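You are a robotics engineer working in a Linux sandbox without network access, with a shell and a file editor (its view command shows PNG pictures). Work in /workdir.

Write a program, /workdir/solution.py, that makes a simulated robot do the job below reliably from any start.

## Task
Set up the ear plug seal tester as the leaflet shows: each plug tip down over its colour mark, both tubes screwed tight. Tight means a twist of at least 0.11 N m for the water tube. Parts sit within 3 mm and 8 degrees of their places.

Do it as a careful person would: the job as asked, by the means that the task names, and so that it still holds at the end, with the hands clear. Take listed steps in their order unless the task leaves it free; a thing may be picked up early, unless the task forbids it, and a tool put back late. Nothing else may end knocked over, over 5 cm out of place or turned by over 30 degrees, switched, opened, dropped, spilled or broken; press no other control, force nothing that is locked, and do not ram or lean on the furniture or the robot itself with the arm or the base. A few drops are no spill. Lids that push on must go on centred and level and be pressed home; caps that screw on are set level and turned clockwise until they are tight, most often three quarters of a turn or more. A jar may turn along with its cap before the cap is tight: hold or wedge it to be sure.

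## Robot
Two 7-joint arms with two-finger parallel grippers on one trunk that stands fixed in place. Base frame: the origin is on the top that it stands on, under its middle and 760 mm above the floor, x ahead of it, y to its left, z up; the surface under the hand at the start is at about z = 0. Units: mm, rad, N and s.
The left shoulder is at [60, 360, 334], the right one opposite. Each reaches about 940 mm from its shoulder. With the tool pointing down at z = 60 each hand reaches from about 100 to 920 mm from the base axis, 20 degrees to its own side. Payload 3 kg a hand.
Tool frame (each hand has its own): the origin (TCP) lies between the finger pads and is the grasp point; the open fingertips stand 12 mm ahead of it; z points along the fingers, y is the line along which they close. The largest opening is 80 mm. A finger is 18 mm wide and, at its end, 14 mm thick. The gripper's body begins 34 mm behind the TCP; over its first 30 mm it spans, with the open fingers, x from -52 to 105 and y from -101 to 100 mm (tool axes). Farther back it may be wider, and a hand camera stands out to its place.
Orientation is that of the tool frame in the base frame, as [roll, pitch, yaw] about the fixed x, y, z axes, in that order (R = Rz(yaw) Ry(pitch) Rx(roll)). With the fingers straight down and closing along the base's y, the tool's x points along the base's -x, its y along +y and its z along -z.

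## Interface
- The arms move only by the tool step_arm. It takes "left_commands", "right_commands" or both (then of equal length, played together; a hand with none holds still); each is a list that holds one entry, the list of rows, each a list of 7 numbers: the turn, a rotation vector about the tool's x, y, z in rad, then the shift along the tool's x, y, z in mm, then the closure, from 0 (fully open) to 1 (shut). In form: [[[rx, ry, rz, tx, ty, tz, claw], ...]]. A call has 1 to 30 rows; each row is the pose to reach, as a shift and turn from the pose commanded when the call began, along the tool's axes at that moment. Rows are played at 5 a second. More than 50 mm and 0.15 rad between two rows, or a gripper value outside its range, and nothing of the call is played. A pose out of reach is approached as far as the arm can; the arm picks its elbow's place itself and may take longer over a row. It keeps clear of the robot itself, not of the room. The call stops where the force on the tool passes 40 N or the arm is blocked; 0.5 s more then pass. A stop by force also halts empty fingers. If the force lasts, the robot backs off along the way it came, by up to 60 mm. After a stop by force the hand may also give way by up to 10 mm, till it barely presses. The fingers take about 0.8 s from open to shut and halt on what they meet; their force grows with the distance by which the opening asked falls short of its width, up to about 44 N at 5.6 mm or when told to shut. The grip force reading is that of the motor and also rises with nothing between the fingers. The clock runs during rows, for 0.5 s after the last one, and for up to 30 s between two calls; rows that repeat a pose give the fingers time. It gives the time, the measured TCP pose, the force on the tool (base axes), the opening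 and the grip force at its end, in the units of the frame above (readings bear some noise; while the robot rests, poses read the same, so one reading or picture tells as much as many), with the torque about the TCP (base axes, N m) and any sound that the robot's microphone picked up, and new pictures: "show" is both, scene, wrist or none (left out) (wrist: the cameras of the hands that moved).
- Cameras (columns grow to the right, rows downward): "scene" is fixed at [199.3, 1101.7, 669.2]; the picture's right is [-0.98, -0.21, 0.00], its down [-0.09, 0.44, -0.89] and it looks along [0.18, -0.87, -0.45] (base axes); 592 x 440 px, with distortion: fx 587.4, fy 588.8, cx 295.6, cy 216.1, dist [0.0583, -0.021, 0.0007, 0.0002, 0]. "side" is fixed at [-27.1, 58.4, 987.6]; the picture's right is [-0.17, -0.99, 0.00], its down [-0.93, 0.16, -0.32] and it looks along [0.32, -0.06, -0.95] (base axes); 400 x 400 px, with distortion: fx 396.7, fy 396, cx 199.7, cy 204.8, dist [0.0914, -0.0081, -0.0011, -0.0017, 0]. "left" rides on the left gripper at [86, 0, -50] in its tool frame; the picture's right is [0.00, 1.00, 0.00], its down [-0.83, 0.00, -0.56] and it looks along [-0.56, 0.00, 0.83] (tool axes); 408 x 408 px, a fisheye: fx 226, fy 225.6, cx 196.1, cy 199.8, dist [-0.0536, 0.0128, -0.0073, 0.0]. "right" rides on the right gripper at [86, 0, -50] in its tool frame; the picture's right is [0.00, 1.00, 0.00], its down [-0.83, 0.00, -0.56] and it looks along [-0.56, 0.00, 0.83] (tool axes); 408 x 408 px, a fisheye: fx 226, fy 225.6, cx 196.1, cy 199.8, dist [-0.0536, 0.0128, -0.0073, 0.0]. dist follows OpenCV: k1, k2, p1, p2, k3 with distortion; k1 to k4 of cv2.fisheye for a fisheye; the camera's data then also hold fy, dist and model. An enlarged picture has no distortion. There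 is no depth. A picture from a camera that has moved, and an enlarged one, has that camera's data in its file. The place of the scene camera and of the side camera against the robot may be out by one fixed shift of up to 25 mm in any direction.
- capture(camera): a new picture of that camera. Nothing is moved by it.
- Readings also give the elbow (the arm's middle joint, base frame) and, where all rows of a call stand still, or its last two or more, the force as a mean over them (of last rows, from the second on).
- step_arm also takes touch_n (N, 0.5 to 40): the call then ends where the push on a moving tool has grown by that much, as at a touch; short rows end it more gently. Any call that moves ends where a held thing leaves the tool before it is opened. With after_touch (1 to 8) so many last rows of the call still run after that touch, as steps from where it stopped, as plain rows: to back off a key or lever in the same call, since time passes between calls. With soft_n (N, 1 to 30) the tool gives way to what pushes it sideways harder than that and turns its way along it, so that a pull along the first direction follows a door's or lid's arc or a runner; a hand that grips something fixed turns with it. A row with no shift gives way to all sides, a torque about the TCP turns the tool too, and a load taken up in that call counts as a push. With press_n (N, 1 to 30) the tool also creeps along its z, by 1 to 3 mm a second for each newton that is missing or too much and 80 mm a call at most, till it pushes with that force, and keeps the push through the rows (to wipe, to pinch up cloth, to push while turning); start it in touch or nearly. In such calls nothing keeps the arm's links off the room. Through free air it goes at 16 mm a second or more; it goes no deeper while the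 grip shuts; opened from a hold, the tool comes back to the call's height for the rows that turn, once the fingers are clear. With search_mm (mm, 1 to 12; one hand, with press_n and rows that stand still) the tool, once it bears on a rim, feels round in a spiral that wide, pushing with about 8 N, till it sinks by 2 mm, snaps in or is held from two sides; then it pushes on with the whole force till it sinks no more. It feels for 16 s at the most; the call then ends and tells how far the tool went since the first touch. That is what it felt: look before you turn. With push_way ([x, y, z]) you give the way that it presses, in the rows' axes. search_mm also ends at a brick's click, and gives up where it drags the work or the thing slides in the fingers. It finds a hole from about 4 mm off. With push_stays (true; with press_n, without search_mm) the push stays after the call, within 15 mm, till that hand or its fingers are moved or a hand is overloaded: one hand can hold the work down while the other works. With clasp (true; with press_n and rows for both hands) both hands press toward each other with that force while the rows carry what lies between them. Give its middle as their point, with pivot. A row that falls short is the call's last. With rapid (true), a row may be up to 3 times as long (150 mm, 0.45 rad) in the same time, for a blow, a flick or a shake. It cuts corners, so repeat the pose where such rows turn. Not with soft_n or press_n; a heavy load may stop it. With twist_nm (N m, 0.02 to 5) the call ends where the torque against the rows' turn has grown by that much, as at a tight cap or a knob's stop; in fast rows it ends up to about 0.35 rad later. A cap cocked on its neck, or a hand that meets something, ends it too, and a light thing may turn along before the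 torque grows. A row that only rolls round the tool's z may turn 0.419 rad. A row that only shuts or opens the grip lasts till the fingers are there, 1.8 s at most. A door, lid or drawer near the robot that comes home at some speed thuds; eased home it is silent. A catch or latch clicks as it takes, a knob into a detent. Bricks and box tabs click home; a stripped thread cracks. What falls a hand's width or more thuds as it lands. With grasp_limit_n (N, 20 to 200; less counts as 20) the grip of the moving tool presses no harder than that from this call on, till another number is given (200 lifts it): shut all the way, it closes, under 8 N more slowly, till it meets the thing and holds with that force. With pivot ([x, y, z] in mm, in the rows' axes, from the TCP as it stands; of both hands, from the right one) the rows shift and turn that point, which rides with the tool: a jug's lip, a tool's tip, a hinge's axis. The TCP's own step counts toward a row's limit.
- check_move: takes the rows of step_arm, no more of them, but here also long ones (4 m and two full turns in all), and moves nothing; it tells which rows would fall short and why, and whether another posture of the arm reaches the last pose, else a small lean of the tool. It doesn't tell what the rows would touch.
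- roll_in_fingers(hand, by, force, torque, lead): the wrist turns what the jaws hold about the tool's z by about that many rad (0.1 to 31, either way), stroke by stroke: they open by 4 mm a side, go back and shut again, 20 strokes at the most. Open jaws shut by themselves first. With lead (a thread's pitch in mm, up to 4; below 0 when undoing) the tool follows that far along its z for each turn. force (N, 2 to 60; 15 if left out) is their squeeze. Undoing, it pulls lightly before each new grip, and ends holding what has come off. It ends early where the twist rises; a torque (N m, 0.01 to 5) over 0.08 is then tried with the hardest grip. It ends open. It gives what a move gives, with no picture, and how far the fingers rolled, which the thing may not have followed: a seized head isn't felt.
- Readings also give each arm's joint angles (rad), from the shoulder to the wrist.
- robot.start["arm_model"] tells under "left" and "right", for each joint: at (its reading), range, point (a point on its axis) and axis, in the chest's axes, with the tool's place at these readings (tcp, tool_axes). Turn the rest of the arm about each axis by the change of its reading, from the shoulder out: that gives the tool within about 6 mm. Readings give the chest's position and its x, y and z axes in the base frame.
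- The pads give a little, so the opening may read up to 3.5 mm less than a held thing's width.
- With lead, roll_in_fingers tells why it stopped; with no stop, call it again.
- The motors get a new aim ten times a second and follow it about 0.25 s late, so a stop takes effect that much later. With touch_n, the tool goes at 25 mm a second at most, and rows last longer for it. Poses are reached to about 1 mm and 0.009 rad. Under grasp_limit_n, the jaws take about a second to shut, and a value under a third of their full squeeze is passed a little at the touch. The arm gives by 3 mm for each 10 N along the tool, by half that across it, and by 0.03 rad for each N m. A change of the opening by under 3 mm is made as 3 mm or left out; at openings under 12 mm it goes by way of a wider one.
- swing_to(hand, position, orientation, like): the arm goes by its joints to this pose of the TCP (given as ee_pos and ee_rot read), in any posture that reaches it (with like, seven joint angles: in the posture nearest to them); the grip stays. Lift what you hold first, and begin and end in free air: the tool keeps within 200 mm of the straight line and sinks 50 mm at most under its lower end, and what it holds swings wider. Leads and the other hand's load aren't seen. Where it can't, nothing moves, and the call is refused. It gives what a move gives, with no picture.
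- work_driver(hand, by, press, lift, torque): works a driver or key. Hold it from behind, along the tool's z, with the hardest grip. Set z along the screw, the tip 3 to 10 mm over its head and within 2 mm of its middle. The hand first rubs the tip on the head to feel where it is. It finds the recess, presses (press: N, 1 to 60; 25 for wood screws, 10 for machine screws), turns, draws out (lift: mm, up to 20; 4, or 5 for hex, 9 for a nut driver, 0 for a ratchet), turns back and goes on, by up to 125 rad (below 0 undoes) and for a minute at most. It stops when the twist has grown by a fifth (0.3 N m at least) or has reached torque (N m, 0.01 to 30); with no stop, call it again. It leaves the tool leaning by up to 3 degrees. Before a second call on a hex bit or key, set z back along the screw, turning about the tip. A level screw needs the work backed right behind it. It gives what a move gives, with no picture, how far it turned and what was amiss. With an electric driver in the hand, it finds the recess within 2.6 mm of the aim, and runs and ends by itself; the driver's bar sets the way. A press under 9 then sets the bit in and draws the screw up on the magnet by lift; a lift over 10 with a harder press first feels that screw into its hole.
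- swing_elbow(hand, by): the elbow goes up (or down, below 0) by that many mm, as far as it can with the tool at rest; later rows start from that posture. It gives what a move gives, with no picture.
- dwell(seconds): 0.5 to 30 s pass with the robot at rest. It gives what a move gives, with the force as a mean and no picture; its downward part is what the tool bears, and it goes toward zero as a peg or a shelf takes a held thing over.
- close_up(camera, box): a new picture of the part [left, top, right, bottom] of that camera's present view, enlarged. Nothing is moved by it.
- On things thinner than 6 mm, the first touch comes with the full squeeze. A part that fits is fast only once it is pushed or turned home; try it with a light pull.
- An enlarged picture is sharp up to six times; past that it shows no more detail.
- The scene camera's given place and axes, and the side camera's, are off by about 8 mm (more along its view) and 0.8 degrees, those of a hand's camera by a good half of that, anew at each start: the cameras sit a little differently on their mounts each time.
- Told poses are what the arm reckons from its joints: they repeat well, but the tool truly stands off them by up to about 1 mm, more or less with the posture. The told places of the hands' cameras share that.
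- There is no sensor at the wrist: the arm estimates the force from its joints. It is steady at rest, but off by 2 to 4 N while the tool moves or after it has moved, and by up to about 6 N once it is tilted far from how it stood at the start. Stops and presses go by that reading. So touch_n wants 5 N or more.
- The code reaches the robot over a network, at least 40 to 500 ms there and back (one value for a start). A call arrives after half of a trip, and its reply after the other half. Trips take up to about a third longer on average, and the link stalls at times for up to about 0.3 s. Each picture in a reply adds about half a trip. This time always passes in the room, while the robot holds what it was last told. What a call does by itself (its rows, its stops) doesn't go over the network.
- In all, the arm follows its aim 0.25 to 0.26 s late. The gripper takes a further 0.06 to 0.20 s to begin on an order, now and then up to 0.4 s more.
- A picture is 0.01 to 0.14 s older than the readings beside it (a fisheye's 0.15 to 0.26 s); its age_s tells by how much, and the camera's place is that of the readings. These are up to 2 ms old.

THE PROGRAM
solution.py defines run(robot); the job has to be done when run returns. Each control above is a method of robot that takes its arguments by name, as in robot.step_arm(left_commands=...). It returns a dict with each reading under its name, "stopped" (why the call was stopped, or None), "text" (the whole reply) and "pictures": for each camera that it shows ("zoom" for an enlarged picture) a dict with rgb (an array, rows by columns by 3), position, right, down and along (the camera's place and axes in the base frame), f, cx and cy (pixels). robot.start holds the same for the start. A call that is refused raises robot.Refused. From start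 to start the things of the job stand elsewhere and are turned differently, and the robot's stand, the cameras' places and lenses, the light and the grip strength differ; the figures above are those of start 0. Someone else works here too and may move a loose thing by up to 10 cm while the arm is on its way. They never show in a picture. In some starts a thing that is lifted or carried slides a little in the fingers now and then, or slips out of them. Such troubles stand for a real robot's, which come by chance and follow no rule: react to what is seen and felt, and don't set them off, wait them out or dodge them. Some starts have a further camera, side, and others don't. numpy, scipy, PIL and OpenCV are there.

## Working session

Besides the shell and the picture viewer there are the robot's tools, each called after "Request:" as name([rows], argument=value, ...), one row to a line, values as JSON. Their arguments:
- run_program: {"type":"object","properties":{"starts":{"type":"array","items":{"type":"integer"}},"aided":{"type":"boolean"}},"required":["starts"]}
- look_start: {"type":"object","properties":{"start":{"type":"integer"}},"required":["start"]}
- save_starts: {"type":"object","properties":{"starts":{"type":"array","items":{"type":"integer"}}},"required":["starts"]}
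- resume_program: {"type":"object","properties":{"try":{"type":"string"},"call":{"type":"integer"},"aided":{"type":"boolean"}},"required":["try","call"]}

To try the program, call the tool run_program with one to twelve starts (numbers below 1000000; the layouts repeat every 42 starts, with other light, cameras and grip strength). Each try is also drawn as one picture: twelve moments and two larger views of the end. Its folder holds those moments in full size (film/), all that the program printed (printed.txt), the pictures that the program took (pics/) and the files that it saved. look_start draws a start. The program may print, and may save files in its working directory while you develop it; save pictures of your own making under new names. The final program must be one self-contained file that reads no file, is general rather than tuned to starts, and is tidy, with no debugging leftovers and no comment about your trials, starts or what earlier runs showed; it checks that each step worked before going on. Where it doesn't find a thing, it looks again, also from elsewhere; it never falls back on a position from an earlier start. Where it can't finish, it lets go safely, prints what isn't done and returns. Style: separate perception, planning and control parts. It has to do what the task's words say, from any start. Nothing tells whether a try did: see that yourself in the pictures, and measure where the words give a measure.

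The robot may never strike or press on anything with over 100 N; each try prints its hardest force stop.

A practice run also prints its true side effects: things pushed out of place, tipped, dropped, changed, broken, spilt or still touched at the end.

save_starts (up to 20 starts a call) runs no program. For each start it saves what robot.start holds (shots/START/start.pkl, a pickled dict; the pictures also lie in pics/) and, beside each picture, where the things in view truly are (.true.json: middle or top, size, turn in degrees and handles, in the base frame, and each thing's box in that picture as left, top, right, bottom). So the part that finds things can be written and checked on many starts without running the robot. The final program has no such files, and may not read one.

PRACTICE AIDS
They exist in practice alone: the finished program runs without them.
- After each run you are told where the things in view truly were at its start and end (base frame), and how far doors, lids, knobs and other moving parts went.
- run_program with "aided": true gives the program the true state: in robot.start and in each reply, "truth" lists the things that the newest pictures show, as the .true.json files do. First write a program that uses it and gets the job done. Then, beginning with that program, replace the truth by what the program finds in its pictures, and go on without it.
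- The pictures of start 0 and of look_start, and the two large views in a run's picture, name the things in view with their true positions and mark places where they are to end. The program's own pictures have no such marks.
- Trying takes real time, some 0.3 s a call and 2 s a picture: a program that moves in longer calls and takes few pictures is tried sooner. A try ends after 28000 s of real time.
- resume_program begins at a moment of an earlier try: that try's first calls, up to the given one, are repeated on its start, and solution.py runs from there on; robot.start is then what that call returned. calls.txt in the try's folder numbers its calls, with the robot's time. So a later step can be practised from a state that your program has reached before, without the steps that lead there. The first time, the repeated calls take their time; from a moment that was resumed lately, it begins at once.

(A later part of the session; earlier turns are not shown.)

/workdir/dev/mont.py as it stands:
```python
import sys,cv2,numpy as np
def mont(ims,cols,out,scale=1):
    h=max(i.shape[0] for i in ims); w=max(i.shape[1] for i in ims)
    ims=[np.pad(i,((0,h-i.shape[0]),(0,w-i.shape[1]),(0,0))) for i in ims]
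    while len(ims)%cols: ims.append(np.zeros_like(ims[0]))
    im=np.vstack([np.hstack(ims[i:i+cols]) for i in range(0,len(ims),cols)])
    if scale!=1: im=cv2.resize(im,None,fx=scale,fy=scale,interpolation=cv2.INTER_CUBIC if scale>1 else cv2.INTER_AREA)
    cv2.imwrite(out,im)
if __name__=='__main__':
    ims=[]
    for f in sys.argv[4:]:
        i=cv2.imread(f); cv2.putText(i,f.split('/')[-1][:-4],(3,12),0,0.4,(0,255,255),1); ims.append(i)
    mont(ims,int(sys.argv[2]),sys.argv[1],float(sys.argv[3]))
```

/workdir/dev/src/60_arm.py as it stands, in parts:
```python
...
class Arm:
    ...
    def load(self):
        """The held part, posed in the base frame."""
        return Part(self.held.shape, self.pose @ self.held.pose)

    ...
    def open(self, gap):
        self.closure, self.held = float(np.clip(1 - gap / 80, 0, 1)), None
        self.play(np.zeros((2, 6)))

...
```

```bash
cd /workdir/dev && cat tail.py && cat src/60_arm.py && cat > zl.py <<'EOF'
import sys,glob,json,cv2,numpy as np
np.set_printoptions(precision=0,suppress=True)
r=glob.glob('../runs/'+sys.argv[1])[0]
P=sorted(glob.glob(r+'/pics/*_zoom.json'),key=lambda f:int(f.split('/')[-1].split('_')[0]))
calls=[l.split() for l in open(r+'/calls.txt') if 'close_up' in l]
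a,b=float(sys.argv[2]),float(sys.argv[3])
for f,c in zip(P,calls):
    if not a<=float(c[1])<=b: continue
    j=json.load(open(f)); w=h=408
    d=np.array(j['along'])+(w/2-j['cx'])/j['f']*np.array(j['right'])+(h/2-j['cy'])/j['f']*np.array(j['down']); p=np.array(j['position'])
    z=float(sys.argv[4]) if len(sys.argv)>4 else 77
    print(f.split('/')[-1][:-10],'call',c[0],c[1],'eye',p,'at',p+d*(z-p[2])/d[2],'f',round(j['f']))
EOF
python3 zl.py 036_start564509 700 1150 | awk 'NR<=140' | cut -c1-100
```

```text
# ---------------- dev logging ----------------
import pickle, time, traceback
np.set_printoptions(precision=1, suppress=True, linewidth=200)
LOG, LINES, STATE = [], [], {'t': 0, 'truth': []}
TN = {'drip cup': 'drip cup', 'ear canal': 'model ear canal', 'yellow plug': 'test ear plug', 'black plug': 'test ear plug', 'deck': 'tester deck', 'water tube': 'water tube', 'stand': 'tester stand'}
def say(*a): LINES.append('%d %.0f ' % (STATE.get('n', 0), STATE['t']) + ' '.join(str(x) for x in a))
def desc(p):
    s = '%s %s t%.0f r%.2f' % (p.shape.name, p.middle, np.degrees(angle_between(p.axis, Z)), p.score)
    T = [t for t in STATE['truth'] if t['name'] == TN[p.shape.name]]
    if T:
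        t = min(T, key=lambda t: norm(p.middle - t['centre'])); s += ' | err %s t%d' % (p.middle - t['centre'], t['tilt']) + (' y%d' % t['yaw']) * (p.shape is TUBE)
    return s + ' #%d' % (len(LOG) - 1)
def wrap(owner, name, after):
    f = owner[name] if isinstance(owner, dict) else getattr(owner, name)
    def g(*a, **k):
        t0 = time.process_time(); r = f(*a, **k); after(r, time.process_time() - t0, *a, **k); return r
    if isinstance(owner, dict): owner[name] = g
    else: setattr(owner, name, g)
def _call(r, dt, self, control, **k):
    STATE['n'] = STATE.get('n', 0) + 1; STATE['t'] = self.readings['t']
    if r.get('truth'): STATE['truth'] = r['truth']
    if control == 'check_move': return say('CHECK', r['text'][-170:].replace('\n', ' '))
    if control == 'dwell' and k['seconds'] == 0.5: return say('DWELL', r['left_torque'], r['right_torque'])
    side = k.get('hand') or ('left' if 'left_commands' in k else 'right')
    opts = {n: v for n, v in k.items() if n in ('touch_n', 'press_n', 'search_mm', 'twist_nm', 'grasp_limit_n')}
    extra = [l.replace('the force on the tool changed by as much as was asked', 'TOUCH').replace(' (right hand)', '').replace(' (left hand)', '').split('; the commanded')[0][:110] for l in r['text'].split('\n') if not l.startswith(('t:', 'left_', 'right_', 'chest', 'head', 'stops so far')) and 'joints allow' not in l] if control != 'close_up' else []
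    if extra or set(opts) - {'touch_n'} or opts.get('touch_n') == 6:
        say('  ', control[:5], side[0], opts, *[r[side + '_' + n] for n in ('ee_pos', 'wrist_force', 'torque', 'finger_gap')], 'q7 %.2f' % r[side + '_joint angles'][6], extra)
wrap(Link, 'call', _call)
def _look(r, dt, self, *a, **k):
    LOG.append(dict(rgb=cv2.imencode('.png', r.rgb)[1], pose=r.pose, f=r.focal, c=r.centre, blinds=[(b.pose, b.half, b.rounded) for b in r.blinds], tool=self.pose, truth=STATE['truth'], side=self.side, fits=[], call=STATE['n']))
    r.index = len(LOG) - 1
wrap(Arm, 'look', _look)
def noter(tag, arg):
    def f(r, dt, *a, **k):
        pics = a[arg] if isinstance(a[arg], list) else [a[arg]]
        LOG[pics[-1].index]['fits'].append((tag, r.shape.name, r.pose, r.score, a[0].pose, [p.index for p in pics], [p.pose for p in [Part(STAND, STATE['crew'].scene.bench)]])); say(tag, desc(r))
    return f
wrap(globals(), 'locate', noter('loc', 1)); wrap(globals(), 'locate_held', noter('held', 1)); wrap(globals(), 'locate_seated', noter('seat', 1))
def _seek(r, dt, shape, poses, pics, *a, **k): STATE['seek'] = r
wrap(globals(), 'seek', _seek)
def _tester(r, dt, self, *a, **k):
    p = STATE['seek']; LOG[-1]['fits'].append(('tester', p.shape.name, p.pose, p.score, None, [len(LOG) - 1], None)); say('tester', desc(p), 'yaw %.1f' % np.degrees(to_step(self.crew.scene.stand)[2]))
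wrap(Scout, 'look_at_tester', _tester)
wrap(Crew, '__init__', lambda r, dt, self, robot: STATE.update(crew=self))
wrap(Scout, 'calibrate', lambda r, dt, self, arm: say('cal', arm.side, r, spot(self.crew.scene.stand)))
wrap(Scout, 'survey', lambda r, dt, self, shapes, known: say('SURVEY %d/%d cpu %.0f' % (len(self.crew.scene.loose), len(shapes), dt)))
wrap(Fitter, 'plan', lambda r, dt, *a: say('PLAN', r[0].side, r[1].shape.name, 'final' if r[2].final else spot(r[2].goal), 'lean %.0f' % np.degrees(np.arctan2(-r[2].grip.pose[0, 2], -r[2].grip.pose[2, 2])), spot(r[2].grip.pose), 'open %.0f cost %.1f/%.1f cpu %.0f' % (r[2].pick.opening, r[2].pick.cost, r[2].cost, dt)))
_sw = Arm.swing
def _swing(self, joints, pose=None):
    q0 = self.joints; o = STATE['crew'].other(self).joints
    try: r = _sw(self, joints, pose)
    except Refusal: say('REFUSED', self.side, q0.round(2).tolist(), joints.round(2).tolist(), o.round(2).tolist()); SW.append((self.side, q0, joints, o, None)); raise
    SW.append((self.side, q0, joints, o, self.joints))
    if np.abs(self.joints - joints)[[1, 3, 4, 5, 6]].max() > 0.3: say('QDIFF', joints.round(2).tolist(), self.joints.round(2).tolist())
    return r
Arm.swing = _swing; SW = []
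wrap(Router, 'route', lambda r, dt, self, a, b, *k: r is None and (say('NOROUTE', a.round(2).tolist(), b.round(2).tolist(), self.link_clearance(np.array([a, b])), self.space.clearance(self.body, self.chain.tool(np.array([a, b]))))))
def _screw(r, dt, self, arm, grip):
    say('TWISTED', grip, '%.2f' % r)
wrap(Fitter, 'measure_twist', _screw)
_init = Setback.__init__
Setback.__init__ = lambda self, *a: (_init(self, *a), say('SETBACK', *a))[0]
_run = run
def run(robot):
    w = time.time()
    if 'left' not in robot.start['pictures'] or 'right' not in robot.start['pictures']: robot.start['pictures'] = {s: robot.capture(camera=s)['pictures'][s] for s in ('left', 'right')}
    try: _run(robot)
    except Exception: say(traceback.format_exc()); print(traceback.format_exc()[-600:])
    finally:
        print('t %.0f wall %.0f pics %d' % (STATE['t'], time.time() - w, len(LOG)))
        open('log.txt', 'w').write('\n'.join(LINES) + '\n'); pickle.dump(SW, open('sw.pkl', 'wb')); pickle.dump(LOG, open('log.pkl', 'wb'))


# ======================================================================================
# Control
# ======================================================================================

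TIGHT = 0.11  # N m that a water tube has to bear
SNUG = 0.2  # growth of the torque, in N m, that ends a stroke
PROOF_STEPS, PROOF_TURN = 8, 0.08  # the most steps of one proof of tightness, and the turn of each
MOST_TRIES = 16  # moves and setbacks for one seat
SEARCH_CENTRE = (280.0, 20.0)  # where the cameras begin to look for the stand
# Camera places round the stand, as x, y and yaw for the left hand; those of the right hand are mirrored.
STATIONS = [(20, 215, 0.0), (150, 150, -1.5), (-20, 40, -2.8), (170, 330, 1.2), (-40, -200, -1.5)]


class Setback(Exception):
    """A step has not worked out."""


class Refusal(Setback):
    """The robot has refused a call, and nothing has moved."""


class Link:
    """The connection to the robot, and its latest readings."""

    def __init__(self, robot):
        self.robot, self.readings = robot, dict(robot.start)

    def call(self, control, **arguments):
        try:
            reply = getattr(self.robot, control)(**arguments)
        except self.robot.Refused as refusal:
            raise Refusal(f"{control} was refused: {refusal}") from refusal
        self.readings.update({name: value for name, value in reply.items() if value is not None})
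        return reply


class Arm:
    """One arm with its gripper and camera. What it holds is kept as a part posed in the tool frame."""

    def __init__(self, link, side):
        start = link.robot.start
        self.link, self.side, self.sign = link, side, 1 if side == "left" else -1
        self.chain = Chain(start["arm_model"][side], shift(start["chest position"]))
        self.lens, self.mount = start["pictures"][side], MOUNT
        self.closure, self.held, self.held_gap = 0.0, None, 0.0
        postures = self.chain.postures(shift([300, 390 * self.sign, 580]) @ DOWN)
        self.rest = postures[self.chain.strain(postures).argmin()]

    def reading(self, name):
        return np.array(self.link.readings[f"{self.side}_{name}"], float)

    @property
    def pose(self):
        return from_step([*Rotation.from_euler("xyz", self.reading("ee_rot")).as_rotvec(), *self.reading("ee_pos")])

    @property
    def joints(self):
        return self.reading("joint angles")

    @property
    def gap(self):
        return float(self.reading("finger_gap"))

    def body(self):
        return hand_solids(self.gap) + (self.held.solids() if self.held else [])

    def load(self):
        """The held part, posed in the base frame."""
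        return Part(self.held.shape, self.pose @ self.held.pose)

    def command(self, control, **arguments):
        """Whether a call ran to its end without being stopped."""
        stopped = self.link.call(control, **arguments)["stopped"]
        if self.held and self.gap < 0.5 * self.held_gap:
            name, self.held = self.held.shape.name, None
            raise Setback(f"the {name} slipped out of the fingers")
        return not stopped

    def rows(self, steps, closure):
        return {f"{self.side}_commands": [[[*map(float, step), float(closure)] for step in steps]]}

    def play(self, steps, **options):
        return self.command("step_arm", **self.rows(steps, self.closure), **options)

    def can_reach(self, pose, gap):
        """Whether the robot knows of a posture for a pose."""
        rows = self.rows([to_step(inverse(self.pose) @ pose)], 1 - gap / 80)
        return "no clear posture" not in self.link.call("check_move", **rows)["text"]

    def trace(self, poses):
        """Goes through poses that lie close together; returns whether it got there without a stop."""
        for stretch in np.array_split(poses, 1 + len(poses) // 25):
            steps = [to_step(inverse(self.pose) @ pose) for pose in stretch]
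            if "fall short" in self.link.call("check_move", **self.rows(steps, self.closure))["text"]:
                raise Refusal("the arm would fall short")
            if not self.play(steps):
                return False
        return True

    def move(self, pose, pace=20.0, **options):
        """Goes straight to a pose, so many mm a row; returns whether it got there without a stop."""
        step = to_step(inverse(self.pose) @ pose)
        count = int(np.clip(np.ceil(max(norm(step[:3]) / 0.1, norm(step[3:]) / pace)), 1, 28))
        return self.play(np.outer(np.r_[1:count + 1, count, count] / count, step), **options)

    def rise(self, height, **options):
        return self.move(shift(height * Z) @ self.pose, **options)

    def swing(self, joints, pose=None):
        """Goes by the joints to a posture; where the robot will not, the tool is led along the same path."""
        pose = self.chain.tool(joints) if pose is None else pose
        try:
            return self.command("swing_to", hand=self.side, position=spot(pose).tolist(), like=joints.tolist(),
                                orientation=Rotation.from_matrix(pose[:3, :3]).as_euler("xyz").tolist())
        except Refusal:
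            path = np.linspace(self.joints, joints, 2 + int(norm(joints - self.joints) / 0.04))
            return self.trace(np.r_[self.chain.tool(path[1:]), pose[None]])

    def roll_range(self):
        """How far the tool can roll about its z from where it is: back (below 0) and on."""
        sense = np.sign(self.chain.axes[6] @ self.chain.tool_at[:3, 2])
        return np.sort(sense * (self.chain.limits[6] - self.joints[6])) + [0.15, -0.2]

    def open(self, gap):
        self.closure, self.held = float(np.clip(1 - gap / 80, 0, 1)), None
        self.play(np.zeros((2, 6)))

    def shut(self, width, force, excess=0.0):
        """Closes the fingers; returns whether they have met a thing of the given width, or wider by an excess."""
        self.closure = 1.0
        self.play(np.zeros((2, 6)), grasp_limit_n=force)
        return width - 3.8 < self.gap < width + 1.4 + excess

    def hold(self, part, grasp):
        """Takes note of a part that was gripped at a point, which the fingers have drawn to their middle."""
        centred = shift(-spot(inverse(self.pose), grasp) * Y) @ inverse(self.pose)
        self.held, self.held_gap = Part(part.shape, centred @ part.pose), self.gap

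    def press(self, force, rows=8, **options):
        """Pushes straight down with a force, then takes the load off again; returns the pose under load."""
        self.play(np.zeros((rows, 6)), press_n=force, push_way=(-self.pose[2, :3]).tolist(), **options)
        loaded = self.pose
        self.rise(0.3 * np.clip(self.reading("wrist_force")[2] - 1, 0, force))
        return loaded

    def look(self, points, blinds=()):
        """An enlarged picture that takes in the given points."""
        tool, lens = self.pose, self.lens
        x, y, z = apply(inverse(tool @ self.mount), points).T
        angle = np.arctan2(np.hypot(x, y), z)
        radius = angle * np.polyval([*lens["dist"][::-1], 1], np.minimum(angle, 1.3) ** 2)
        uv = unit(np.c_[x, y]) * radius[:, None] * [lens["f"], lens["fy"]] + [lens["cx"], lens["cy"]]
        size = np.array(lens["rgb"].shape[1::-1])
        uv = np.clip(uv, 0, size)
        half = np.maximum(np.ptp(uv, axis=0) / 2, size / 12)
        centre = np.clip((uv.min(0) + uv.max(0)) / 2, half, size - half)
        box = np.r_[centre - half, centre + half].round().astype(int).tolist()
        zoom = self.link.call("close_up", camera=self.side, box=box)["pictures"]["zoom"]
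        own = [solid.moved(tool) for solid in hand_solids(self.gap)[:5]]
        return Picture(zoom["rgb"], tool @ self.mount, zoom["f"], (zoom["cx"], zoom["cy"]), own + list(blinds))

    def look_round(self, point, radius, blinds=()):
        return self.look(point + radius * heading(around(4)), blinds)

    def look_at(self, part, margin, blinds=()):
        outward = part.surface() - part.middle
        return self.look(part.surface() + margin * (unit(outward) + np.sign(outward) / 2), blinds)
561 call 510 702.5 eye [281. 156. 151.] at [287. 166.  77.] f 632
571 call 520 718.4 eye [244.  88. 161.] at [270. 137.  77.] f 886
573 call 522 721.7 eye [245.  90. 116.] at [264. 124.  77.] f 635
583 call 531 736.3 eye [237.  95. 206.] at [289.  32.  77.] f 379
584 call 532 736.7 eye [237.  95. 206.] at [368. -29.  77.] f 585
587 call 535 740.6 eye [236.  94. 180.] at [289.  36.  77.] f 326
588 call 536 741.0 eye [236.  94. 180.] at [342.  -5.  77.] f 583
594 call 542 748.9 eye [236.  95. 180.] at [342.  -3.  77.] f 583
600 call 548 756.9 eye [236.  95. 178.] at [342.  -3.  77.] f 580
607 call 554 779.8 eye [235.  93. 177.] at [343.  -8.  77.] f 569
623 call 569 822.7 eye [192.  -1. 270.] at [292.   2.  77.] f 443
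624 call 570 823.1 eye [192.  -1. 270.] at [289.   3.  77.] f 407
627 call 573 826.4 eye [192.  34. 275.] at [291.  -1.  77.] f 454
628 call 574 826.8 eye [192.  34. 275.] at [304.  36.  77.] f 1328
631 call 577 831.0 eye [ 318. -217.  380.] at [ 171. -366.   77.] f 536
632 call 578 831.2 eye [ 318. -217.  380.] at [ 181. -216.   77.] f 565
633 call 579 831.5 eye [ 318. -217.  380.] at [169. -67.  77.] f 540
634 call 580 831.8 eye [ 318. -217.  380.] at [ 320. -354.   77.] f 562
635 call 581 832.1 eye [ 318. -217.  380.] at [ 319. -216.   77.] f 612
636 call 582 832.3 eye [ 318. -217.  380.] at [318. -77.  77.] f 562
637 call 583 832.6 eye [ 318. -217.  380.] at [ 472. -365.   77.] f 522
638 call 584 832.9 eye [ 318. -217.  380.] at [ 459. -214.   77.] f 557
639 call 585 833.2 eye [ 318. -217.  380.] at [469. -63.  77.] f 523
640 call 586 834.5 eye [ 318. -217.  380.] at [ 439. -205.   77.] f 1112
641 call 587 835.1 eye [ 318. -217.  380.] at [ 282. -334.   77.] f 1105
642 call 588 838.3 eye [ 318. -217.  380.] at [ 208. -264.   77.] f 1112
643 call 589 838.8 eye [ 318. -217.  380.] at [ 206. -326.   77.] f 1028
644 call 590 839.3 eye [ 318. -217.  380.] at [198.  -6.  77.] f 747
645 call 591 839.8 eye [ 318. -217.  380.] at [ 339. -346.   77.] f 1082
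646 call 592 840.6 eye [ 318. -217.  380.] at [ 222. -248.   77.] f 1166
647 call 593 841.8 eye [ 318. -217.  380.] at [ 313. -258.   77.] f 1300
651 call 597 847.7 eye [317. 214. 381.] at [168.  73.  77.] f 545
652 call 598 848.0 eye [317. 214. 381.] at [178. 221.  77.] f 580
653 call 599 848.3 eye [317. 214. 381.] at [163. 370.  77.] f 535
654 call 600 848.5 eye [317. 214. 381.] at [315.  86.  77.] f 582
655 call 601 848.8 eye [317. 214. 381.] at [314. 221.  77.] f 625
656 call 602 849.1 eye [317. 214. 381.] at [312. 357.  77.] f 577
657 call 603 849.4 eye [317. 214. 381.] at [460.  78.  77.] f 558
658 call 604 849.7 eye [317. 214. 381.] at [450. 222.  77.] f 586
659 call 605 849.9 eye [317. 214. 381.] at [460. 369.  77.] f 544
660 call 606 852.8 eye [317. 214. 381.] at [431. 491.  77.] f 607
661 call 607 853.2 eye [317. 214. 381.] at [203. 309.  77.] f 1045
662 call 608 853.7 eye [317. 214. 381.] at [289. 178.  77.] f 1290
663 call 609 854.2 eye [317. 214. 381.] at [434. 465.  77.] f 660
667 call 613 862.2 eye [ 448. -151.  380.] at [ 298. -299.   77.] f 535
668 call 614 862.4 eye [ 448. -151.  379.] at [ 307. -153.   77.] f 567
670 call 615 862.7 eye [ 448. -151.  379.] at [294.   1.  77.] f 521
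671 call 616 863.0 eye [ 448. -151.  379.] at [ 449. -288.   77.] f 567
672 call 617 863.3 eye [ 448. -151.  379.] at [ 447. -150.   77.] f 612
673 call 618 863.6 eye [ 448. -151.  379.] at [443.  -8.  77.] f 560
674 call 619 863.8 eye [ 448. -151.  379.] at [ 596. -298.   77.] f 532
675 call 620 864.1 eye [ 448. -151.  379.] at [ 587. -145.   77.] f 562
676 call 621 864.4 eye [ 448. -151.  379.] at [598.   3.  77.] f 521
677 call 622 866.4 eye [ 448. -151.  379.] at [ 217. -271.   77.] f 701
681 call 626 875.0 eye [448. 150. 381.] at [309.   7.  77.] f 559
682 call 627 875.2 eye [448. 150. 381.] at [317. 155.  77.] f 586
683 call 628 875.5 eye [448. 150. 381.] at [305. 298.  77.] f 543
684 call 629 875.8 eye [448. 150. 381.] at [453.  19.  77.] f 586
685 call 630 876.1 eye [448. 150. 381.] at [453. 154.  77.] f 625
686 call 631 876.4 eye [448. 150. 381.] at [453. 291.  77.] f 578
687 call 632 876.7 eye [448. 150. 381.] at [601.   9.  77.] f 544
688 call 633 877.0 eye [448. 150. 381.] at [588. 153.  77.] f 582
689 call 634 877.2 eye [448. 150. 381.] at [599. 304.  77.] f 533
690 call 635 879.5 eye [448. 150. 381.] at [535. 415.  77.] f 650
691 call 636 880.0 eye [448. 150. 381.] at [234. 178.  77.] f 826
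695 call 640 888.0 eye [277. -42. 380.] at [ 129. -186.   77.] f 564
696 call 641 888.2 eye [277. -42. 380.] at [131. -48.  77.] f 597
697 call 642 888.5 eye [277. -42. 380.] at [129. 106.  77.] f 564
698 call 643 888.8 eye [277. -42. 380.] at [ 283. -184.   77.] f 604
699 call 644 889.1 eye [277. -42. 380.] at [275. -42.  77.] f 655
700 call 645 889.4 eye [277. -42. 380.] at [268. 102.  77.] f 595
701 call 646 889.6 eye [277. -42. 380.] at [ 417. -185.   77.] f 580
702 call 647 889.9 eye [277. -42. 380.] at [417. -35.  77.] f 609
703 call 648 890.2 eye [277. -42. 380.] at [420. 103.  77.] f 574
704 call 649 893.1 eye [277. -42. 380.] at [281. 153.  77.] f 884
708 call 653 902.6 eye [247.  90. 161.] at [273. 138.  77.] f 896
713 call 657 908.9 eye [192.  34. 276.] at [292.  -2.  77.] f 451
714 call 658 909.2 eye [192.  34. 276.] at [304.  36.  77.] f 1328
717 call 661 912.3 eye [192. -34. 274.] at [292.   3.  77.] f 456
718 call 662 912.7 eye [192. -34. 274.] at [304. -33.  77.] f 1328
719 call 663 913.3 eye [192. -34. 274.] at [305. -33.  77.] f 1016
722 call 666 917.1 eye [ 318. -216.  380.] at [ 170. -366.   77.] f 538
723 call 667 917.4 eye [ 318. -216.  380.] at [ 181. -216.   77.] f 567
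724 call 668 917.7 eye [ 318. -216.  380.] at [168. -67.  77.] f 540
725 call 669 918.0 eye [ 318. -216.  380.] at [ 321. -354.   77.] f 564
726 call 670 918.3 eye [ 318. -216.  380.] at [ 319. -214.   77.] f 612
727 call 671 918.6 eye [ 318. -216.  380.] at [318. -76.  77.] f 562
728 call 672 918.8 eye [ 318. -216.  380.] at [ 471. -365.   77.] f 520
729 call 673 919.1 eye [ 318. -216.  380.] at [ 459. -213.   77.] f 555
730 call 674 919.4 eye [ 318. -216.  380.] at [470. -61.  77.] f 521
731 call 675 920.6 eye [ 318. -216.  380.] at [ 439. -206.   77.] f 1108
732 call 676 921.0 eye [ 318. -216.  380.] at [ 282. -334.   77.] f 1108
733 call 677 923.9 eye [ 318. -216.  380.] at [ 443. -144.   77.] f 1029
734 call 678 924.4 eye [ 318. -216.  380.] at [ 208. -283.   77.] f 1096
735 call 679 924.9 eye [ 318. -216.  380.] at [203. -56.  77.] f 885
736 call 680 925.4 eye [ 318. -216.  380.] at [ 207. -327.   77.] f 1034
737 call 681 926.1 eye [ 318. -216.  380.] at [ 221. -248.   77.] f 1172
738 call 682 927.7 eye [ 318. -216.  380.] at [ 314. -259.   77.] f 1298
742 call 686 933.5 eye [317. 216. 381.] at [168.  73.  77.] f 548
743 call 687 933.8 eye [317. 216. 381.] at [177. 221.  77.] f 578
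744 call 688 934.1 eye [317. 216. 381.] at [164. 369.  77.] f 535
745 call 689 934.4 eye [317. 216. 381.] at [314.  87.  77.] f 587
746 call 690 934.7 eye [317. 216. 381.] at [314. 222.  77.] f 621
747 call 691 934.9 eye [317. 216. 381.] at [312. 358.  77.] f 575
748 call 692 935.2 eye [317. 216. 381.] at [458.  78.  77.] f 565
749 call 693 935.5 eye [317. 216. 381.] at [450. 223.  77.] f 581
750 call 694 935.8 eye [317. 216. 381.] at [460. 368.  77.] f 544
751 call 695 938.1 eye [317. 216. 381.] at [204. 308.  77.] f 1045
752 call 696 938.5 eye [317. 216. 381.] at [203. 109.  77.] f 1028
753 call 697 939.0 eye [317. 216. 381.] at [163. 320.  77.] f 916
754 call 698 939.6 eye [317. 216. 381.] at [204. 243.  77.] f 1123
758 call 702 946.9 eye [ 447. -152.  379.] at [ 297. -300.   77.] f 528
759 call 703 947.1 eye [ 447. -152.  379.] at [ 307. -153.   77.] f 567
760 call 704 947.5 eye [ 447. -152.  379.] at [295.   1.  77.] f 528
761 call 705 947.7 eye [ 447. -152.  379.] at [ 449. -289.   77.] f 565
762 call 706 948.0 eye [ 447. -152.  379.] at [ 447. -150.   77.] f 612
763 call 707 948.3 eye [ 447. -152.  379.] at [442.  -9.  77.] f 562
764 call 708 948.6 eye [ 447. -152.  379.] at [ 596. -299.   77.] f 530
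765 call 709 948.8 eye [ 447. -152.  379.] at [ 586. -146.   77.] f 568
766 call 710 949.1 eye [ 447. -152.  379.] at [598.   2.  77.] f 523
767 call 711 951.6 eye [ 447. -152.  379.] at [ 222. -268.   77.] f 717
772 call 715 960.0 eye [447. 149. 380.] at [311.   8.  77.] f 562
773 call 716 960.3 eye [447. 149. 380.] at [316. 154.  77.] f 586
774 call 717 960.6 eye [447. 149. 380.] at [305. 297.  77.] f 547
775 call 718 960.9 eye [447. 149. 380.] at [453.  18.  77.] f 581
776 call 719 961.2 eye [447. 149. 380.] at [453. 154.  77.] f 622
777 call 720 961.5 eye [447. 149. 380.] at [455. 291.  77.] f 576
778 call 721 961.8 eye [447. 149. 380.] at [601.   8.  77.] f 548
779 call 722 962.0 eye [447. 149. 380.] at [590. 153.  77.] f 575
780 call 723 962.3 eye [447. 149. 380.] at [600. 304.  77.] f 530
781 call 724 964.1 eye [447. 149. 380.] at [536. 416.  77.] f 641
782 call 725 964.6 eye [447. 149. 380.] at [466. -49.  77.] f 883
786 call 729 972.7 eye [277. -42. 379.] at [ 129. -187.   77.] f 564
787 call 730 973.0 eye [277. -42. 379.] at [131. -49.  77.] f 592
788 call 731 973.3 eye [277. -42. 379.] at [131. 104.  77.] f 567
789 call 732 973.6 eye [277. -42. 379.] at [ 282. -184.   77.] f 605
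790 call 733 973.8 eye [277. -42. 379.] at [275. -42.  77.] f 655
791 call 734 974.1 eye [277. -42. 379.] at [268. 102.  77.] f 598
792 call 735 974.4 eye [277. -42. 379.] at [ 418. -186.   77.] f 578
793 call 736 974.7 eye [277. -42. 379.] at [417. -35.  77.] f 604
```

```bash
cd /workdir/dev && python3 zl.py 036_start564509 975 1230 | grep -v " 3[78][0-9]\.\] at" | cut -c1-100; python3 zl.py 036_start564509 380 702 | grep -v " 3[78][0-9]\.\] at" | cut -c1-100
```

```text
799 call 742 984.6 eye [453. 158. 160.] at [399. 156.  77.] f 925
801 call 744 988.0 eye [454. 158. 116.] at [414. 157.  77.] f 662
810 call 753 1002.3 eye [358.  28. 205.] at [310.  41.  77.] f 238
811 call 754 1002.7 eye [358.  28. 205.] at [ 238. -103.   77.] f 590
814 call 757 1006.8 eye [359.  26. 181.] at [318.  77.  77.] f 150
815 call 758 1007.2 eye [359.  26. 181.] at [261. -79.  77.] f 594
825 call 767 1021.3 eye [358.  27. 172.] at [321.  71.  77.] f 148
826 call 768 1021.7 eye [358.  27. 172.] at [292. -45.  77.] f 660
836 call 777 1043.2 eye [ 296. -251.  162.] at [ 243. -254.   77.] f 1285
838 call 779 1046.8 eye [ 296. -251.  116.] at [ 258. -252.   77.] f 908
847 call 788 1061.0 eye [384.  34. 213.] at [309.  -8.  77.] f 321
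858 call 798 1084.0 eye [192. -33. 276.] at [290.   7.  77.] f 471
859 call 799 1084.4 eye [192. -33. 276.] at [302. -27.  77.] f 1325
860 call 800 1084.8 eye [192. -33. 276.] at [304. -27.  77.] f 1052
863 call 803 1087.8 eye [192.  35. 289.] at [290.   4.  77.] f 498
869 call 809 1095.4 eye [193.  35. 289.] at [290.   5.  77.] f 498
875 call 815 1104.7 eye [192.  35. 289.] at [290.   4.  77.] f 497
881 call 821 1115.4 eye [192.  35. 289.] at [290.   5.  77.] f 495
888 call 827 1124.3 eye [193.  35. 290.] at [290.   5.  77.] f 495
894 call 833 1135.2 eye [192.  34. 289.] at [290.   6.  77.] f 498
897 call 836 1137.9 eye [192.  34. 276.] at [290.   6.  77.] f 475
903 call 842 1145.5 eye [192.  35. 276.] at [290.   6.  77.] f 475
909 call 848 1154.9 eye [193.  34. 276.] at [291.   5.  77.] f 475
915 call 854 1165.6 eye [192.  36. 276.] at [290.   6.  77.] f 474
921 call 860 1174.6 eye [192.  36. 276.] at [289.   6.  77.] f 471
928 call 866 1185.5 eye [192.  35. 276.] at [291.   6.  77.] f 475
931 call 869 1188.1 eye [192.  35. 276.] at [291.   6.  77.] f 475
937 call 875 1195.8 eye [192.  34. 276.] at [290.   6.  77.] f 475
943 call 881 1205.2 eye [192.  34. 276.] at [290.   6.  77.] f 475
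949 call 887 1215.9 eye [191.  36. 276.] at [291.   5.  77.] f 474
955 call 893 1225.0 eye [192.  35. 276.] at [291.   5.  77.] f 471
292 call 253 381.4 eye [281. 156. 151.] at [287. 166.  77.] f 635
303 call 263 397.3 eye [244.  89. 161.] at [270. 137.  77.] f 886
305 call 265 400.7 eye [245.  88. 116.] at [264. 124.  77.] f 636
315 call 274 415.2 eye [359. -26. 206.] at [308. -45.  77.] f 235
316 call 275 415.6 eye [359. -26. 205.] at [227.  94.  77.] f 588
319 call 278 419.5 eye [359. -28. 179.] at [320. -78.  77.] f 151
320 call 279 419.8 eye [359. -28. 179.] at [252.  70.  77.] f 588
328 call 286 431.6 eye [360. -27. 172.] at [323. -71.  77.] f 146
329 call 287 432.0 eye [360. -27. 172.] at [288.  39.  77.] f 655
334 call 292 448.9 eye [ 391. -164.  150.] at [ 428. -143.   77.] f 806
337 call 294 452.8 eye [ 392. -164.   93.] at [ 406. -155.   77.] f 562
361 call 317 501.6 eye [325. 236. 212.] at [314. 245.  77.] f 1192
366 call 321 507.8 eye [194.  35. 276.] at [289.   4.  77.] f 470
367 call 322 508.1 eye [194.  35. 276.] at [301.  41.  77.] f 1325
368 call 323 508.5 eye [194.  35. 276.] at [303.  42.  77.] f 1052
371 call 326 511.5 eye [192. -33. 276.] at [289.   8.  77.] f 470
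377 call 332 520.0 eye [192. -33. 276.] at [290.  10.  77.] f 468
378 call 333 520.4 eye [192. -33. 276.] at [301. -28.  77.] f 1325
379 call 334 520.8 eye [192. -33. 276.] at [303. -27.  77.] f 1052
545 call 495 674.4 eye [419. 160. 111.] at [383. 187.  77.] f 871
547 call 497 678.5 eye [420. 159.  52.] at [496. 101.  77.] f 798
558 call 507 696.4 eye [281. 158. 230.] at [293. 176.  77.] f 632
```

```bash
cd /workdir/dev && R=../runs/036_start564509/pics; python3 mont.py ../tmp/a.png 5 0.75 $(for i in 329 337 361 371 377 583 584 588 594 607 623 713 810 825 826 847 858 859 863 897; do echo $R/${i}_zoom.png; done)
```

```text
(no output)
```

View /workdir/tmp/a.png

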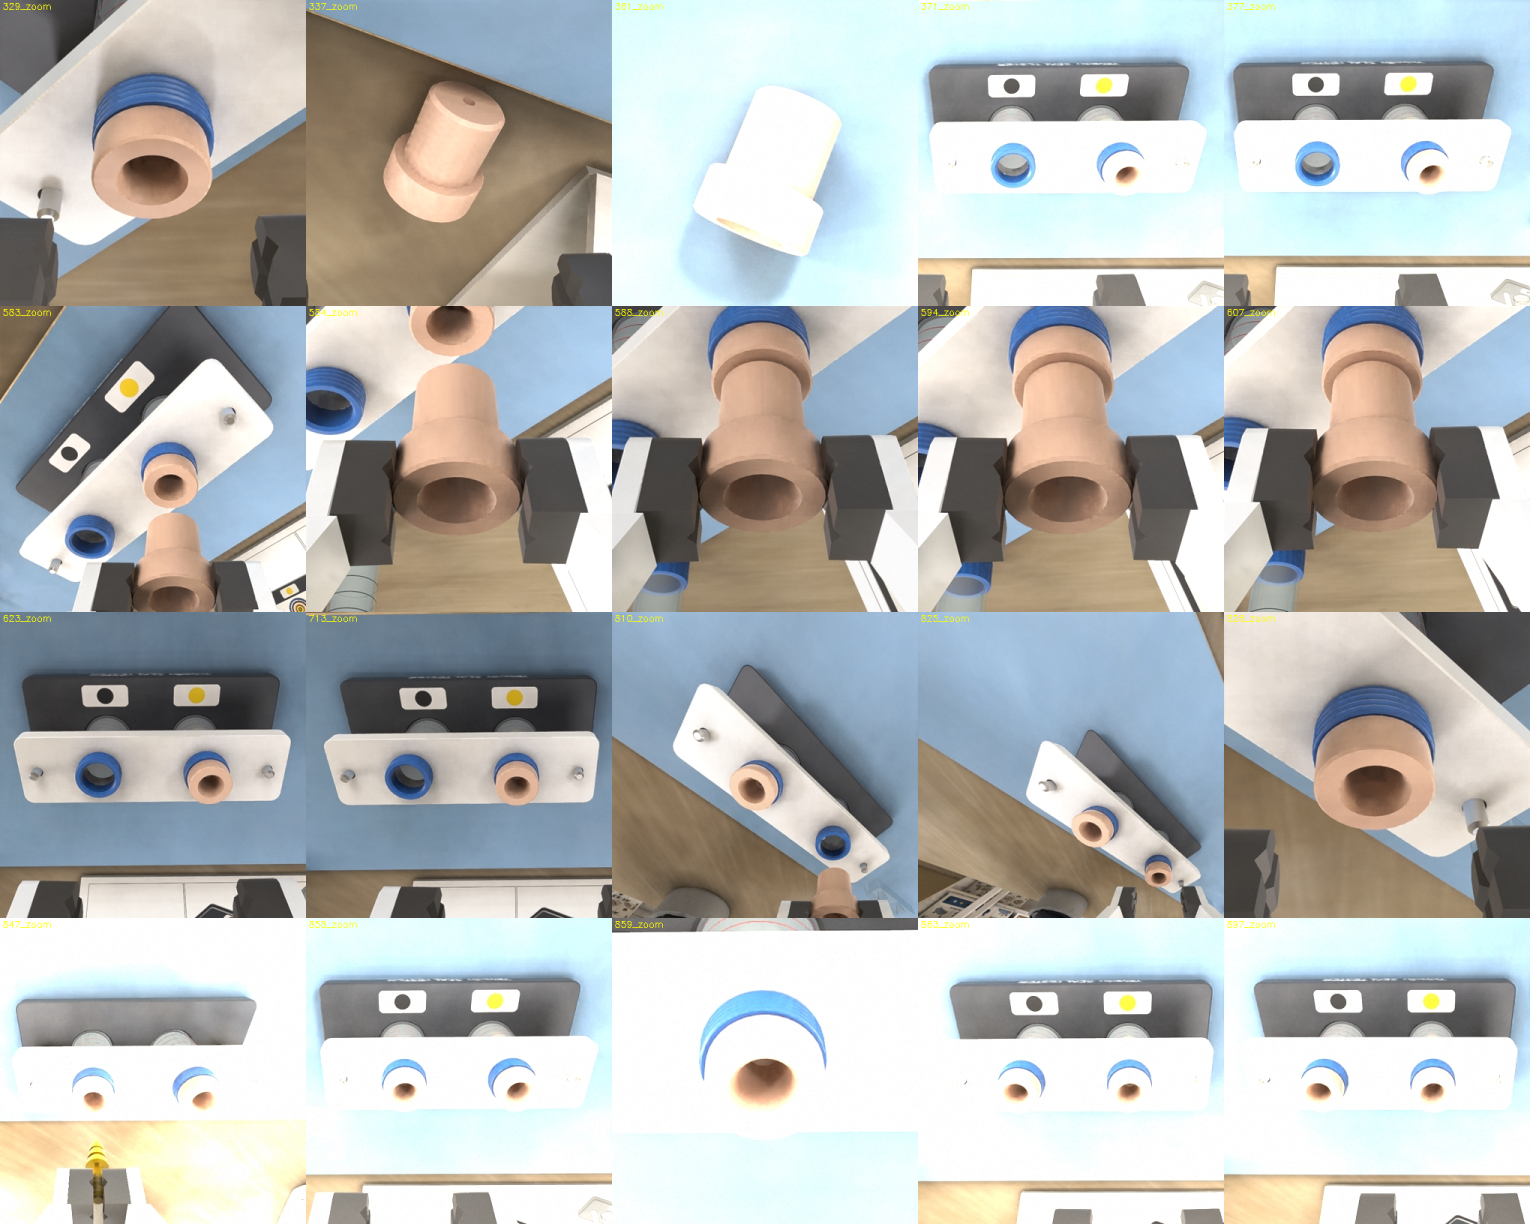

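```bash
cd /workdir/dev && cat ../runs/036_start564509/pics/361_zoom.json; echo; cat ../runs/036_start564509/pics/337_zoom.json; echo; sed -n 288,322p ../runs/036_start564509/calls.txt | tr '\n' ';'; ls ../runs/036_start564509/pics | grep -v zoom; cat > expo.py <<'EOF'
import sys,glob,json,cv2,numpy as np
for r in sorted(glob.glob('../runs/'+sys.argv[1])):
    P=sorted(glob.glob(r+'/pics/*_zoom.png'),key=lambda f:int(f.split('/')[-1].split('_')[0]))
    if not P: continue
    M=[];S=[]
    for f in P:
        i=cv2.imread(f,cv2.IMREAD_REDUCED_COLOR_4); M.append(np.median(i[...,1])); S.append((i.min(2)>248).mean())
    M,S=np.array(M),np.array(S)
    print(r.split('/')[-1],len(P),'med pct',np.percentile(M,[0,5,50,95,100]).round(),'sat max %.2f n>0.05: %d'%(S.max(),(S>0.05).sum()))
EOF
timeout 550 python3 expo.py '03[56]_*'
```

```text
{"position": [325.1, 236.0, 212.4], "right": [0.2621, 0.965, 0.0036], "down": [0.9415, -0.255, -0.2201], "along": [-0.2114, 0.061, -0.9754], "f": 1192.4, "cx": 159.6, "cy": 52.2, "age_s": 0.239}
{"position": [391.7, -163.8, 92.9], "right": [-0.4048, 0.9144, -0.0008], "down": [0.6902, 0.3061, 0.6558], "along": [0.5999, 0.2649, -0.755], "f": 562.5, "cx": 152.3, "cy": 156.3, "age_s": 0.196}
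288 443.7 s step_arm;289 445.6 s swing_to;290 447.4 s swing_to;291 448.7 s step_arm;292 448.9 s close_up;293 452.6 s step_arm;294 452.8 s close_up;295 457.3 s step_arm;296 458.6 s step_arm;297 461.1 s step_arm;298 463.1 s step_arm;299 464.6 s step_arm;300 466.7 s step_arm;301 469.6 s swing_to;302 470.9 s step_arm;303 472.2 s step_arm;304 476.4 s step_arm;305 477.7 s step_arm;306 479.6 s step_arm;307 480.9 s step_arm;308 484.1 s dwell;309 485.4 s step_arm;310 487.5 s step_arm;311 491.2 s step_arm;312 492.9 s step_arm;313 495.2 s swing_to;314 497.4 s swing_to;315 500.1 s swing_to;316 501.4 s step_arm;317 501.6 s close_up;318 504.1 s step_arm;319 506.3 s swing_to;320 507.6 s step_arm;321 507.8 s close_up;322 508.1 s close_up;000_left.json
000_left.png
000_right.json
000_right.png
000_scene.json
000_scene.png
000_side.json
000_side.png
035_start117579 258 med pct [ 87. 114. 150. 180. 203.] sat max 0.10 n>0.05: 4
035_start129167 108 med pct [ 86. 113. 141. 162. 171.] sat max 0.09 n>0.05: 5
035_start139052 146 med pct [ 69.  94. 117. 140. 154.] sat max 0.03 n>0.05: 0
035_start154974 127 med pct [ 74. 101. 132. 154. 162.] sat max 0.03 n>0.05: 0
035_start382643 107 med pct [ 60.  89. 112. 136. 170.] sat max 0.00 n>0.05: 0
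035_start461011 110 med pct [ 83. 101. 136. 168. 205.] sat max 0.10 n>0.05: 5
035_start620488 111 med pct [ 78. 114. 142. 166. 182.] sat max 0.03 n>0.05: 0
035_start643170 158 med pct [ 61.  83. 108. 133. 170.] sat max 0.01 n>0.05: 0
035_start748780 107 med pct [ 86. 123. 160. 194. 211.] sat max 0.29 n>0.05: 17
035_start768139 214 med pct [ 60.  89. 128. 188. 255.] sat max 0.66 n>0.05: 47
035_start802354 149 med pct [ 62.  94. 131. 152. 166.] sat max 0.05 n>0.05: 1
035_start871385 162 med pct [ 63.  94. 124. 152. 164.] sat max 0.12 n>0.05: 3
036_start175573 107 med pct [ 71. 104. 136. 157. 174.] sat max 0.11 n>0.05: 4
036_start310027 218 med pct [ 70.  88. 115. 144. 218.] sat max 0.01 n>0.05: 0
036_start349450 114 med pct [ 81. 105. 131. 151. 171.] sat max 0.06 n>0.05: 1
036_start492044 127 med pct [ 65.  98. 119. 145. 172.] sat max 0.05 n>0.05: 0
036_start564509 512 med pct [ 92. 122. 220. 254. 255.] sat max 0.76 n>0.05: 301
036_start658391 117 med pct [ 85. 101. 129. 153. 169.] sat max 0.03 n>0.05: 0
036_start737429 183 med pct [ 68.  92. 121. 150. 214.] sat max 0.12 n>0.05: 2
036_start739156 124 med pct [ 76. 101. 131. 161. 178.] sat max 0.08 n>0.05: 5
036_start796567 119 med pct [ 89. 101. 128. 154. 175.] sat max 0.03 n>0.05: 0
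036_start810056 1320 med pct [ 62.  96. 133. 191. 249.] sat max 0.05 n>0.05: 1
036_start841851 118 med pct [ 86. 104. 136. 167. 179.] sat max 0.05 n>0.05: 1
036_start86008 110 med pct [ 63. 102. 128. 145. 156.] sat max 0.04 n>0.05: 0
```

```bash
cd /workdir/dev && cat > expo2.py <<'EOF'
import sys,glob,json,cv2,numpy as np
r=glob.glob('../runs/'+sys.argv[1])[0]
P=sorted(glob.glob(r+'/pics/*_zoom.png'),key=lambda f:int(f.split('/')[-1].split('_')[0]))
calls=[l.split() for l in open(r+'/calls.txt') if 'close_up' in l]
last=None; row=[]
for f,c in zip(P,calls):
    n=int(f.split('/')[-1].split('_')[0]); off=n-int(c[0])
    i=cv2.imread(f,cv2.IMREAD_REDUCED_COLOR_4).astype(float); b,g,rr=i[...,0],i[...,1],i[...,2]
    m=(b>rr+25)&(g>rr+10)&(b<2.0*rr+10)
    if off!=last: print(); print('off',off,'t',c[1],'call',c[0],end=': '); last=off
    print('%d'%(np.median(g[m]) if m.mean()>0.1 else -1),end=' ')
print(); print(sorted(x.split('/')[-1] for x in glob.glob(r+'/film/*')))
EOF
python3 expo2.py 036_start564509 | cut -c1-330; python3 expo2.py 035_start768139 | cut -c1-330
```

```text
off 1 t 8.5 call 6: -1 
off 2 t 12.4 call 9: -1 
off 3 t 16.4 call 12: -1 -1 
off 4 t 26.3 call 19: 176 
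off 5 t 30.3 call 22: 171 
off 6 t 34.3 call 25: 166 182 
off 7 t 42.6 call 31: -1 170 161 187 177 177 -1 188 150 183 
off 8 t 47.7 call 41: 168 197 172 175 183 
off 10 t 61.1 call 49: -1 -1 -1 -1 220 251 232 210 -1 220 
off 11 t 67.8 call 59: 254 254 
off 13 t 80.9 call 66: 156 163 
off 16 t 100.8 call 77: 164 153 
off 17 t 106.9 call 81: 154 195 
off 18 t 117.9 call 89: 163 167 
off 21 t 140.4 call 122: 146 
off 22 t 144.0 call 124: 126 
off 26 t 170.2 call 140: -1 
off 27 t 176.2 call 143: 132 
off 28 t 192.1 call 153: 154 
off 29 t 195.7 call 155: 157 
off 30 t 210.7 call 164: 171 159 183 157 
off 31 t 227.7 call 176: 164 150 
off 32 t 235.4 call 182: 145 144 
off 33 t 254.0 call 193: 167 147 
off 34 t 259.0 call 197: 158 162 174 
off 35 t 298.4 call 212: -1 246 
off 38 t 353.6 call 238: 171 158 
off 39 t 375.3 call 250: 127 113 
off 40 t 397.3 call 263: 159 159 
off 41 t 415.2 call 274: 175 137 175 -1 
off 42 t 431.6 call 286: 184 -1 176 
off 43 t 452.8 call 294: 173 
off 44 t 501.6 call 317: 254 
off 45 t 507.8 call 321: 248 -1 -1 254 -1 248 -1 -1 -1 -1 -1 246 254 -1 225 211 -1 -1 
off 46 t 529.6 call 347: 254 255 -1 -1 158 168 185 178 176 -1 186 120 170 176 181 169 189 175 -1 -1 -1 202 220 234 -1 -1 -1 
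off 47 t 558.8 call 380: -1 -1 -1 198 161 135 188 160 131 -1 -1 -1 -1 -1 -1 253 252 -1 254 244 248 -1 -1 -1 
off 48 t 587.1 call 410: -1 -1 -1 -1 173 156 145 198 137 125 183 195 -1 174 -1 -1 -1 228 234 -1 -1 -1 -1 -1 -1 -1 -1 
off 49 t 621.2 call 446: -1 201 190 -1 187 186 -1 -1 -1 191 182 187 -1 -1 -1 -1 -1 237 -1 -1 254 -1 -1 -1 -1 
off 50 t 659.6 call 482: -1 -1 -1 144 162 174 133 128 127 180 169 172 
off 51 t 696.4 call 507: 137 119 150 149 
off 52 t 736.3 call 531: 171 196 158 180 201 182 
off 53 t 779.8 call 554: 197 
off 54 t 822.7 call 569: 138 148 146 160 -1 179 173 178 175 173 -1 194 119 202 176 178 179 167 194 172 168 -1 -1 -1 252 254 -1 254 213 -1 -1 -1 254 -1 185 180 
off 55 t 862.7 call 615: 144 183 169 129 -1 -1 -1 176 -1 -1 -1 234 204 233 -1 -1 -1 -1 -1 -1 -1 -1 194 143 144 183 144 144 174 179 
off 56 t 908.9 call 657: 137 152 156 182 171 -1 173 168 178 181 181 -1 182 130 191 181 177 188 161 186 166 174 -1 254 -1 253 -1 -1 233 230 -1 -1 254 -1 -1 184 174 132 178 164 124 -1 -1 -1 189 
off 57 t 960.0 call 715: -1 -1 -1 222 201 204 -1 -1 -1 -1 231 -1 -1 -1 175 150 133 187 138 128 171 177 175 167 174 175 -1 
off 58 t 1021.3 call 767: 184 -1 
off 59 t 1043.2 call 777: -1 -1 -1 
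off 60 t 1084.0 call 798: 254 -1 -1 245 -1 241 -1 -1 253 246 -1 
off 61 t 1124.3 call 827: 250 222 -1 252 -1 252 -1 -1 252 249 -1 250 245 
off 62 t 1185.5 call 866: 250 -1 -1 251 -1 252 254 251 -1 252 240 248 252 -1 252 
off 63 t 1250.9 call 911: -1 252 253 250 -1 250 232 251 250 -1 247 -1 247 253 249 
off 64 t 1319.1 call 956: -1 251 247 249 250 -1 252 -1 250 254 249 -1 244 241 251 251 
off 65 t 1390.9 call 1004: -1 246 -1 251 250 252 -1 251 230 251 251 -1 248 -1 252 -1 
off 66 t 1465.3 call 1052: 250 -1 249 231 252 252 -1 252 -1 252 -1 249 -1 249 244 252 252 -1 
off 67 t 1544.6 call 1106: 251 -1 251 251 251 -1 251 230 253 253 -1 251 -1 247 252 248 -1 252 
off 68 t 1628.5 call 1160: 244 246 -1 -1 245 -1 252 253 249 -1 251 238 253 252 -1 248 -1 252 254 
off 69 t 1714.8 call 1217: 251 -1 252 228 252 
['00_0s.png', '01_47s.png', '02_99s.png', '03_156s.png', '04_245s.png', '05_404s.png', '06_618s.png', '07_777s.png', '08_959s.png', '09_1184s.png', '10_1464s.png', '11_1738s.png']

off 1 t 9.2 call 6: 184 
off 2 t 13.8 call 9: 171 
off 3 t 18.4 call 12: 196 190 
off 4 t 29.9 call 19: 132 
off 5 t 34.9 call 22: 120 
off 6 t 39.6 call 25: 112 125 
off 7 t 49.2 call 31: -1 117 130 112 123 128 -1 
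off 8 t 53.0 call 38: 130 115 128 107 -1 
off 9 t 58.9 call 43: 121 113 104 105 
off 11 t 71.7 call 50: 171 153 -1 177 157 168 170 148 -1 151 
off 12 t 82.4 call 60: 159 
off 14 t 90.7 call 64: 126 109 125 116 121 111 -1 -1 -1 
off 15 t 105.2 call 76: 166 
off 16 t 105.8 call 77: 167 202 149 163 168 -1 -1 -1 
off 17 t 119.0 call 88: -1 -1 -1 
off 18 t 120.5 call 91: 118 118 146 125 137 143 
off 19 t 133.0 call 100: -1 -1 -1 165 
off 20 t 135.2 call 104: 173 173 189 167 174 
off 21 t 146.3 call 112: -1 110 140 -1 126 134 -1 
off 22 t 150.4 call 119: -1 -1 
off 23 t 158.8 call 124: 177 189 -1 150 160 -1 -1 -1 -1 
off 24 t 174.4 call 138: -1 -1 -1 120 126 118 
off 25 t 178.2 call 144: 124 122 119 
off 26 t 194.1 call 153: -1 -1 -1 149 183 184 
off 27 t 197.7 call 159: 159 164 186 
off 28 t 208.7 call 165: 153 149 
off 29 t 222.5 call 172: 185 180 165 159 -1 173 170 168 191 156 -1 153 
off 30 t 236.3 call 186: 184 -1 166 -1 201 168 162 
off 31 t 251.4 call 196: -1 118 133 105 124 135 -1 128 120 115 109 -1 
off 32 t 260.5 call 208: 108 123 104 
off 33 t 273.9 call 214: 111 99 
off 34 t 295.1 call 225: 131 127 128 133 
off 35 t 315.1 call 237: 133 115 
off 36 t 332.8 call 244: 111 113 
off 37 t 356.6 call 256: 121 113 
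off 38 t 363.4 call 260: 109 106 117 111 
off 39 t 385.2 call 274: 121 117 
off 40 t 406.2 call 285: 143 122 123 109 117 
off 41 t 433.6 call 301: -1 -1 
off 42 t 453.2 call 312: 128 134 118 127 126 138 
off 43 t 487.1 call 332: 141 138 
off 44 t 506.5 call 343: 188 199 194 176 178 192 
off 45 t 535.9 call 361: 186 152 169 -1 
off 46 t 561.2 call 376: 172 -1 190 -1 138 
off 47 t 589.7 call 391: 134 177 -1 173 -1 
off 48 t 625.5 call 412: 183 -1 154 163 160 -1 
off 49 t 659.2 call 432: 165 168 
off 51 t 762.3 call 472: 188 173 
off 52 t 769.7 call 477: 157 142 175 179 188 181 
off 55 t 914.2 call 538: 168 178 
['00_0s.png', '01_39s.png', '02_78s.png', '03_120s.png', '04_168s.png', '05_233s.png', '06_290s.png', '07_404s.png', '08_559s.png', '09_690s.png', '10_811s.png', '11_921s.png']
```

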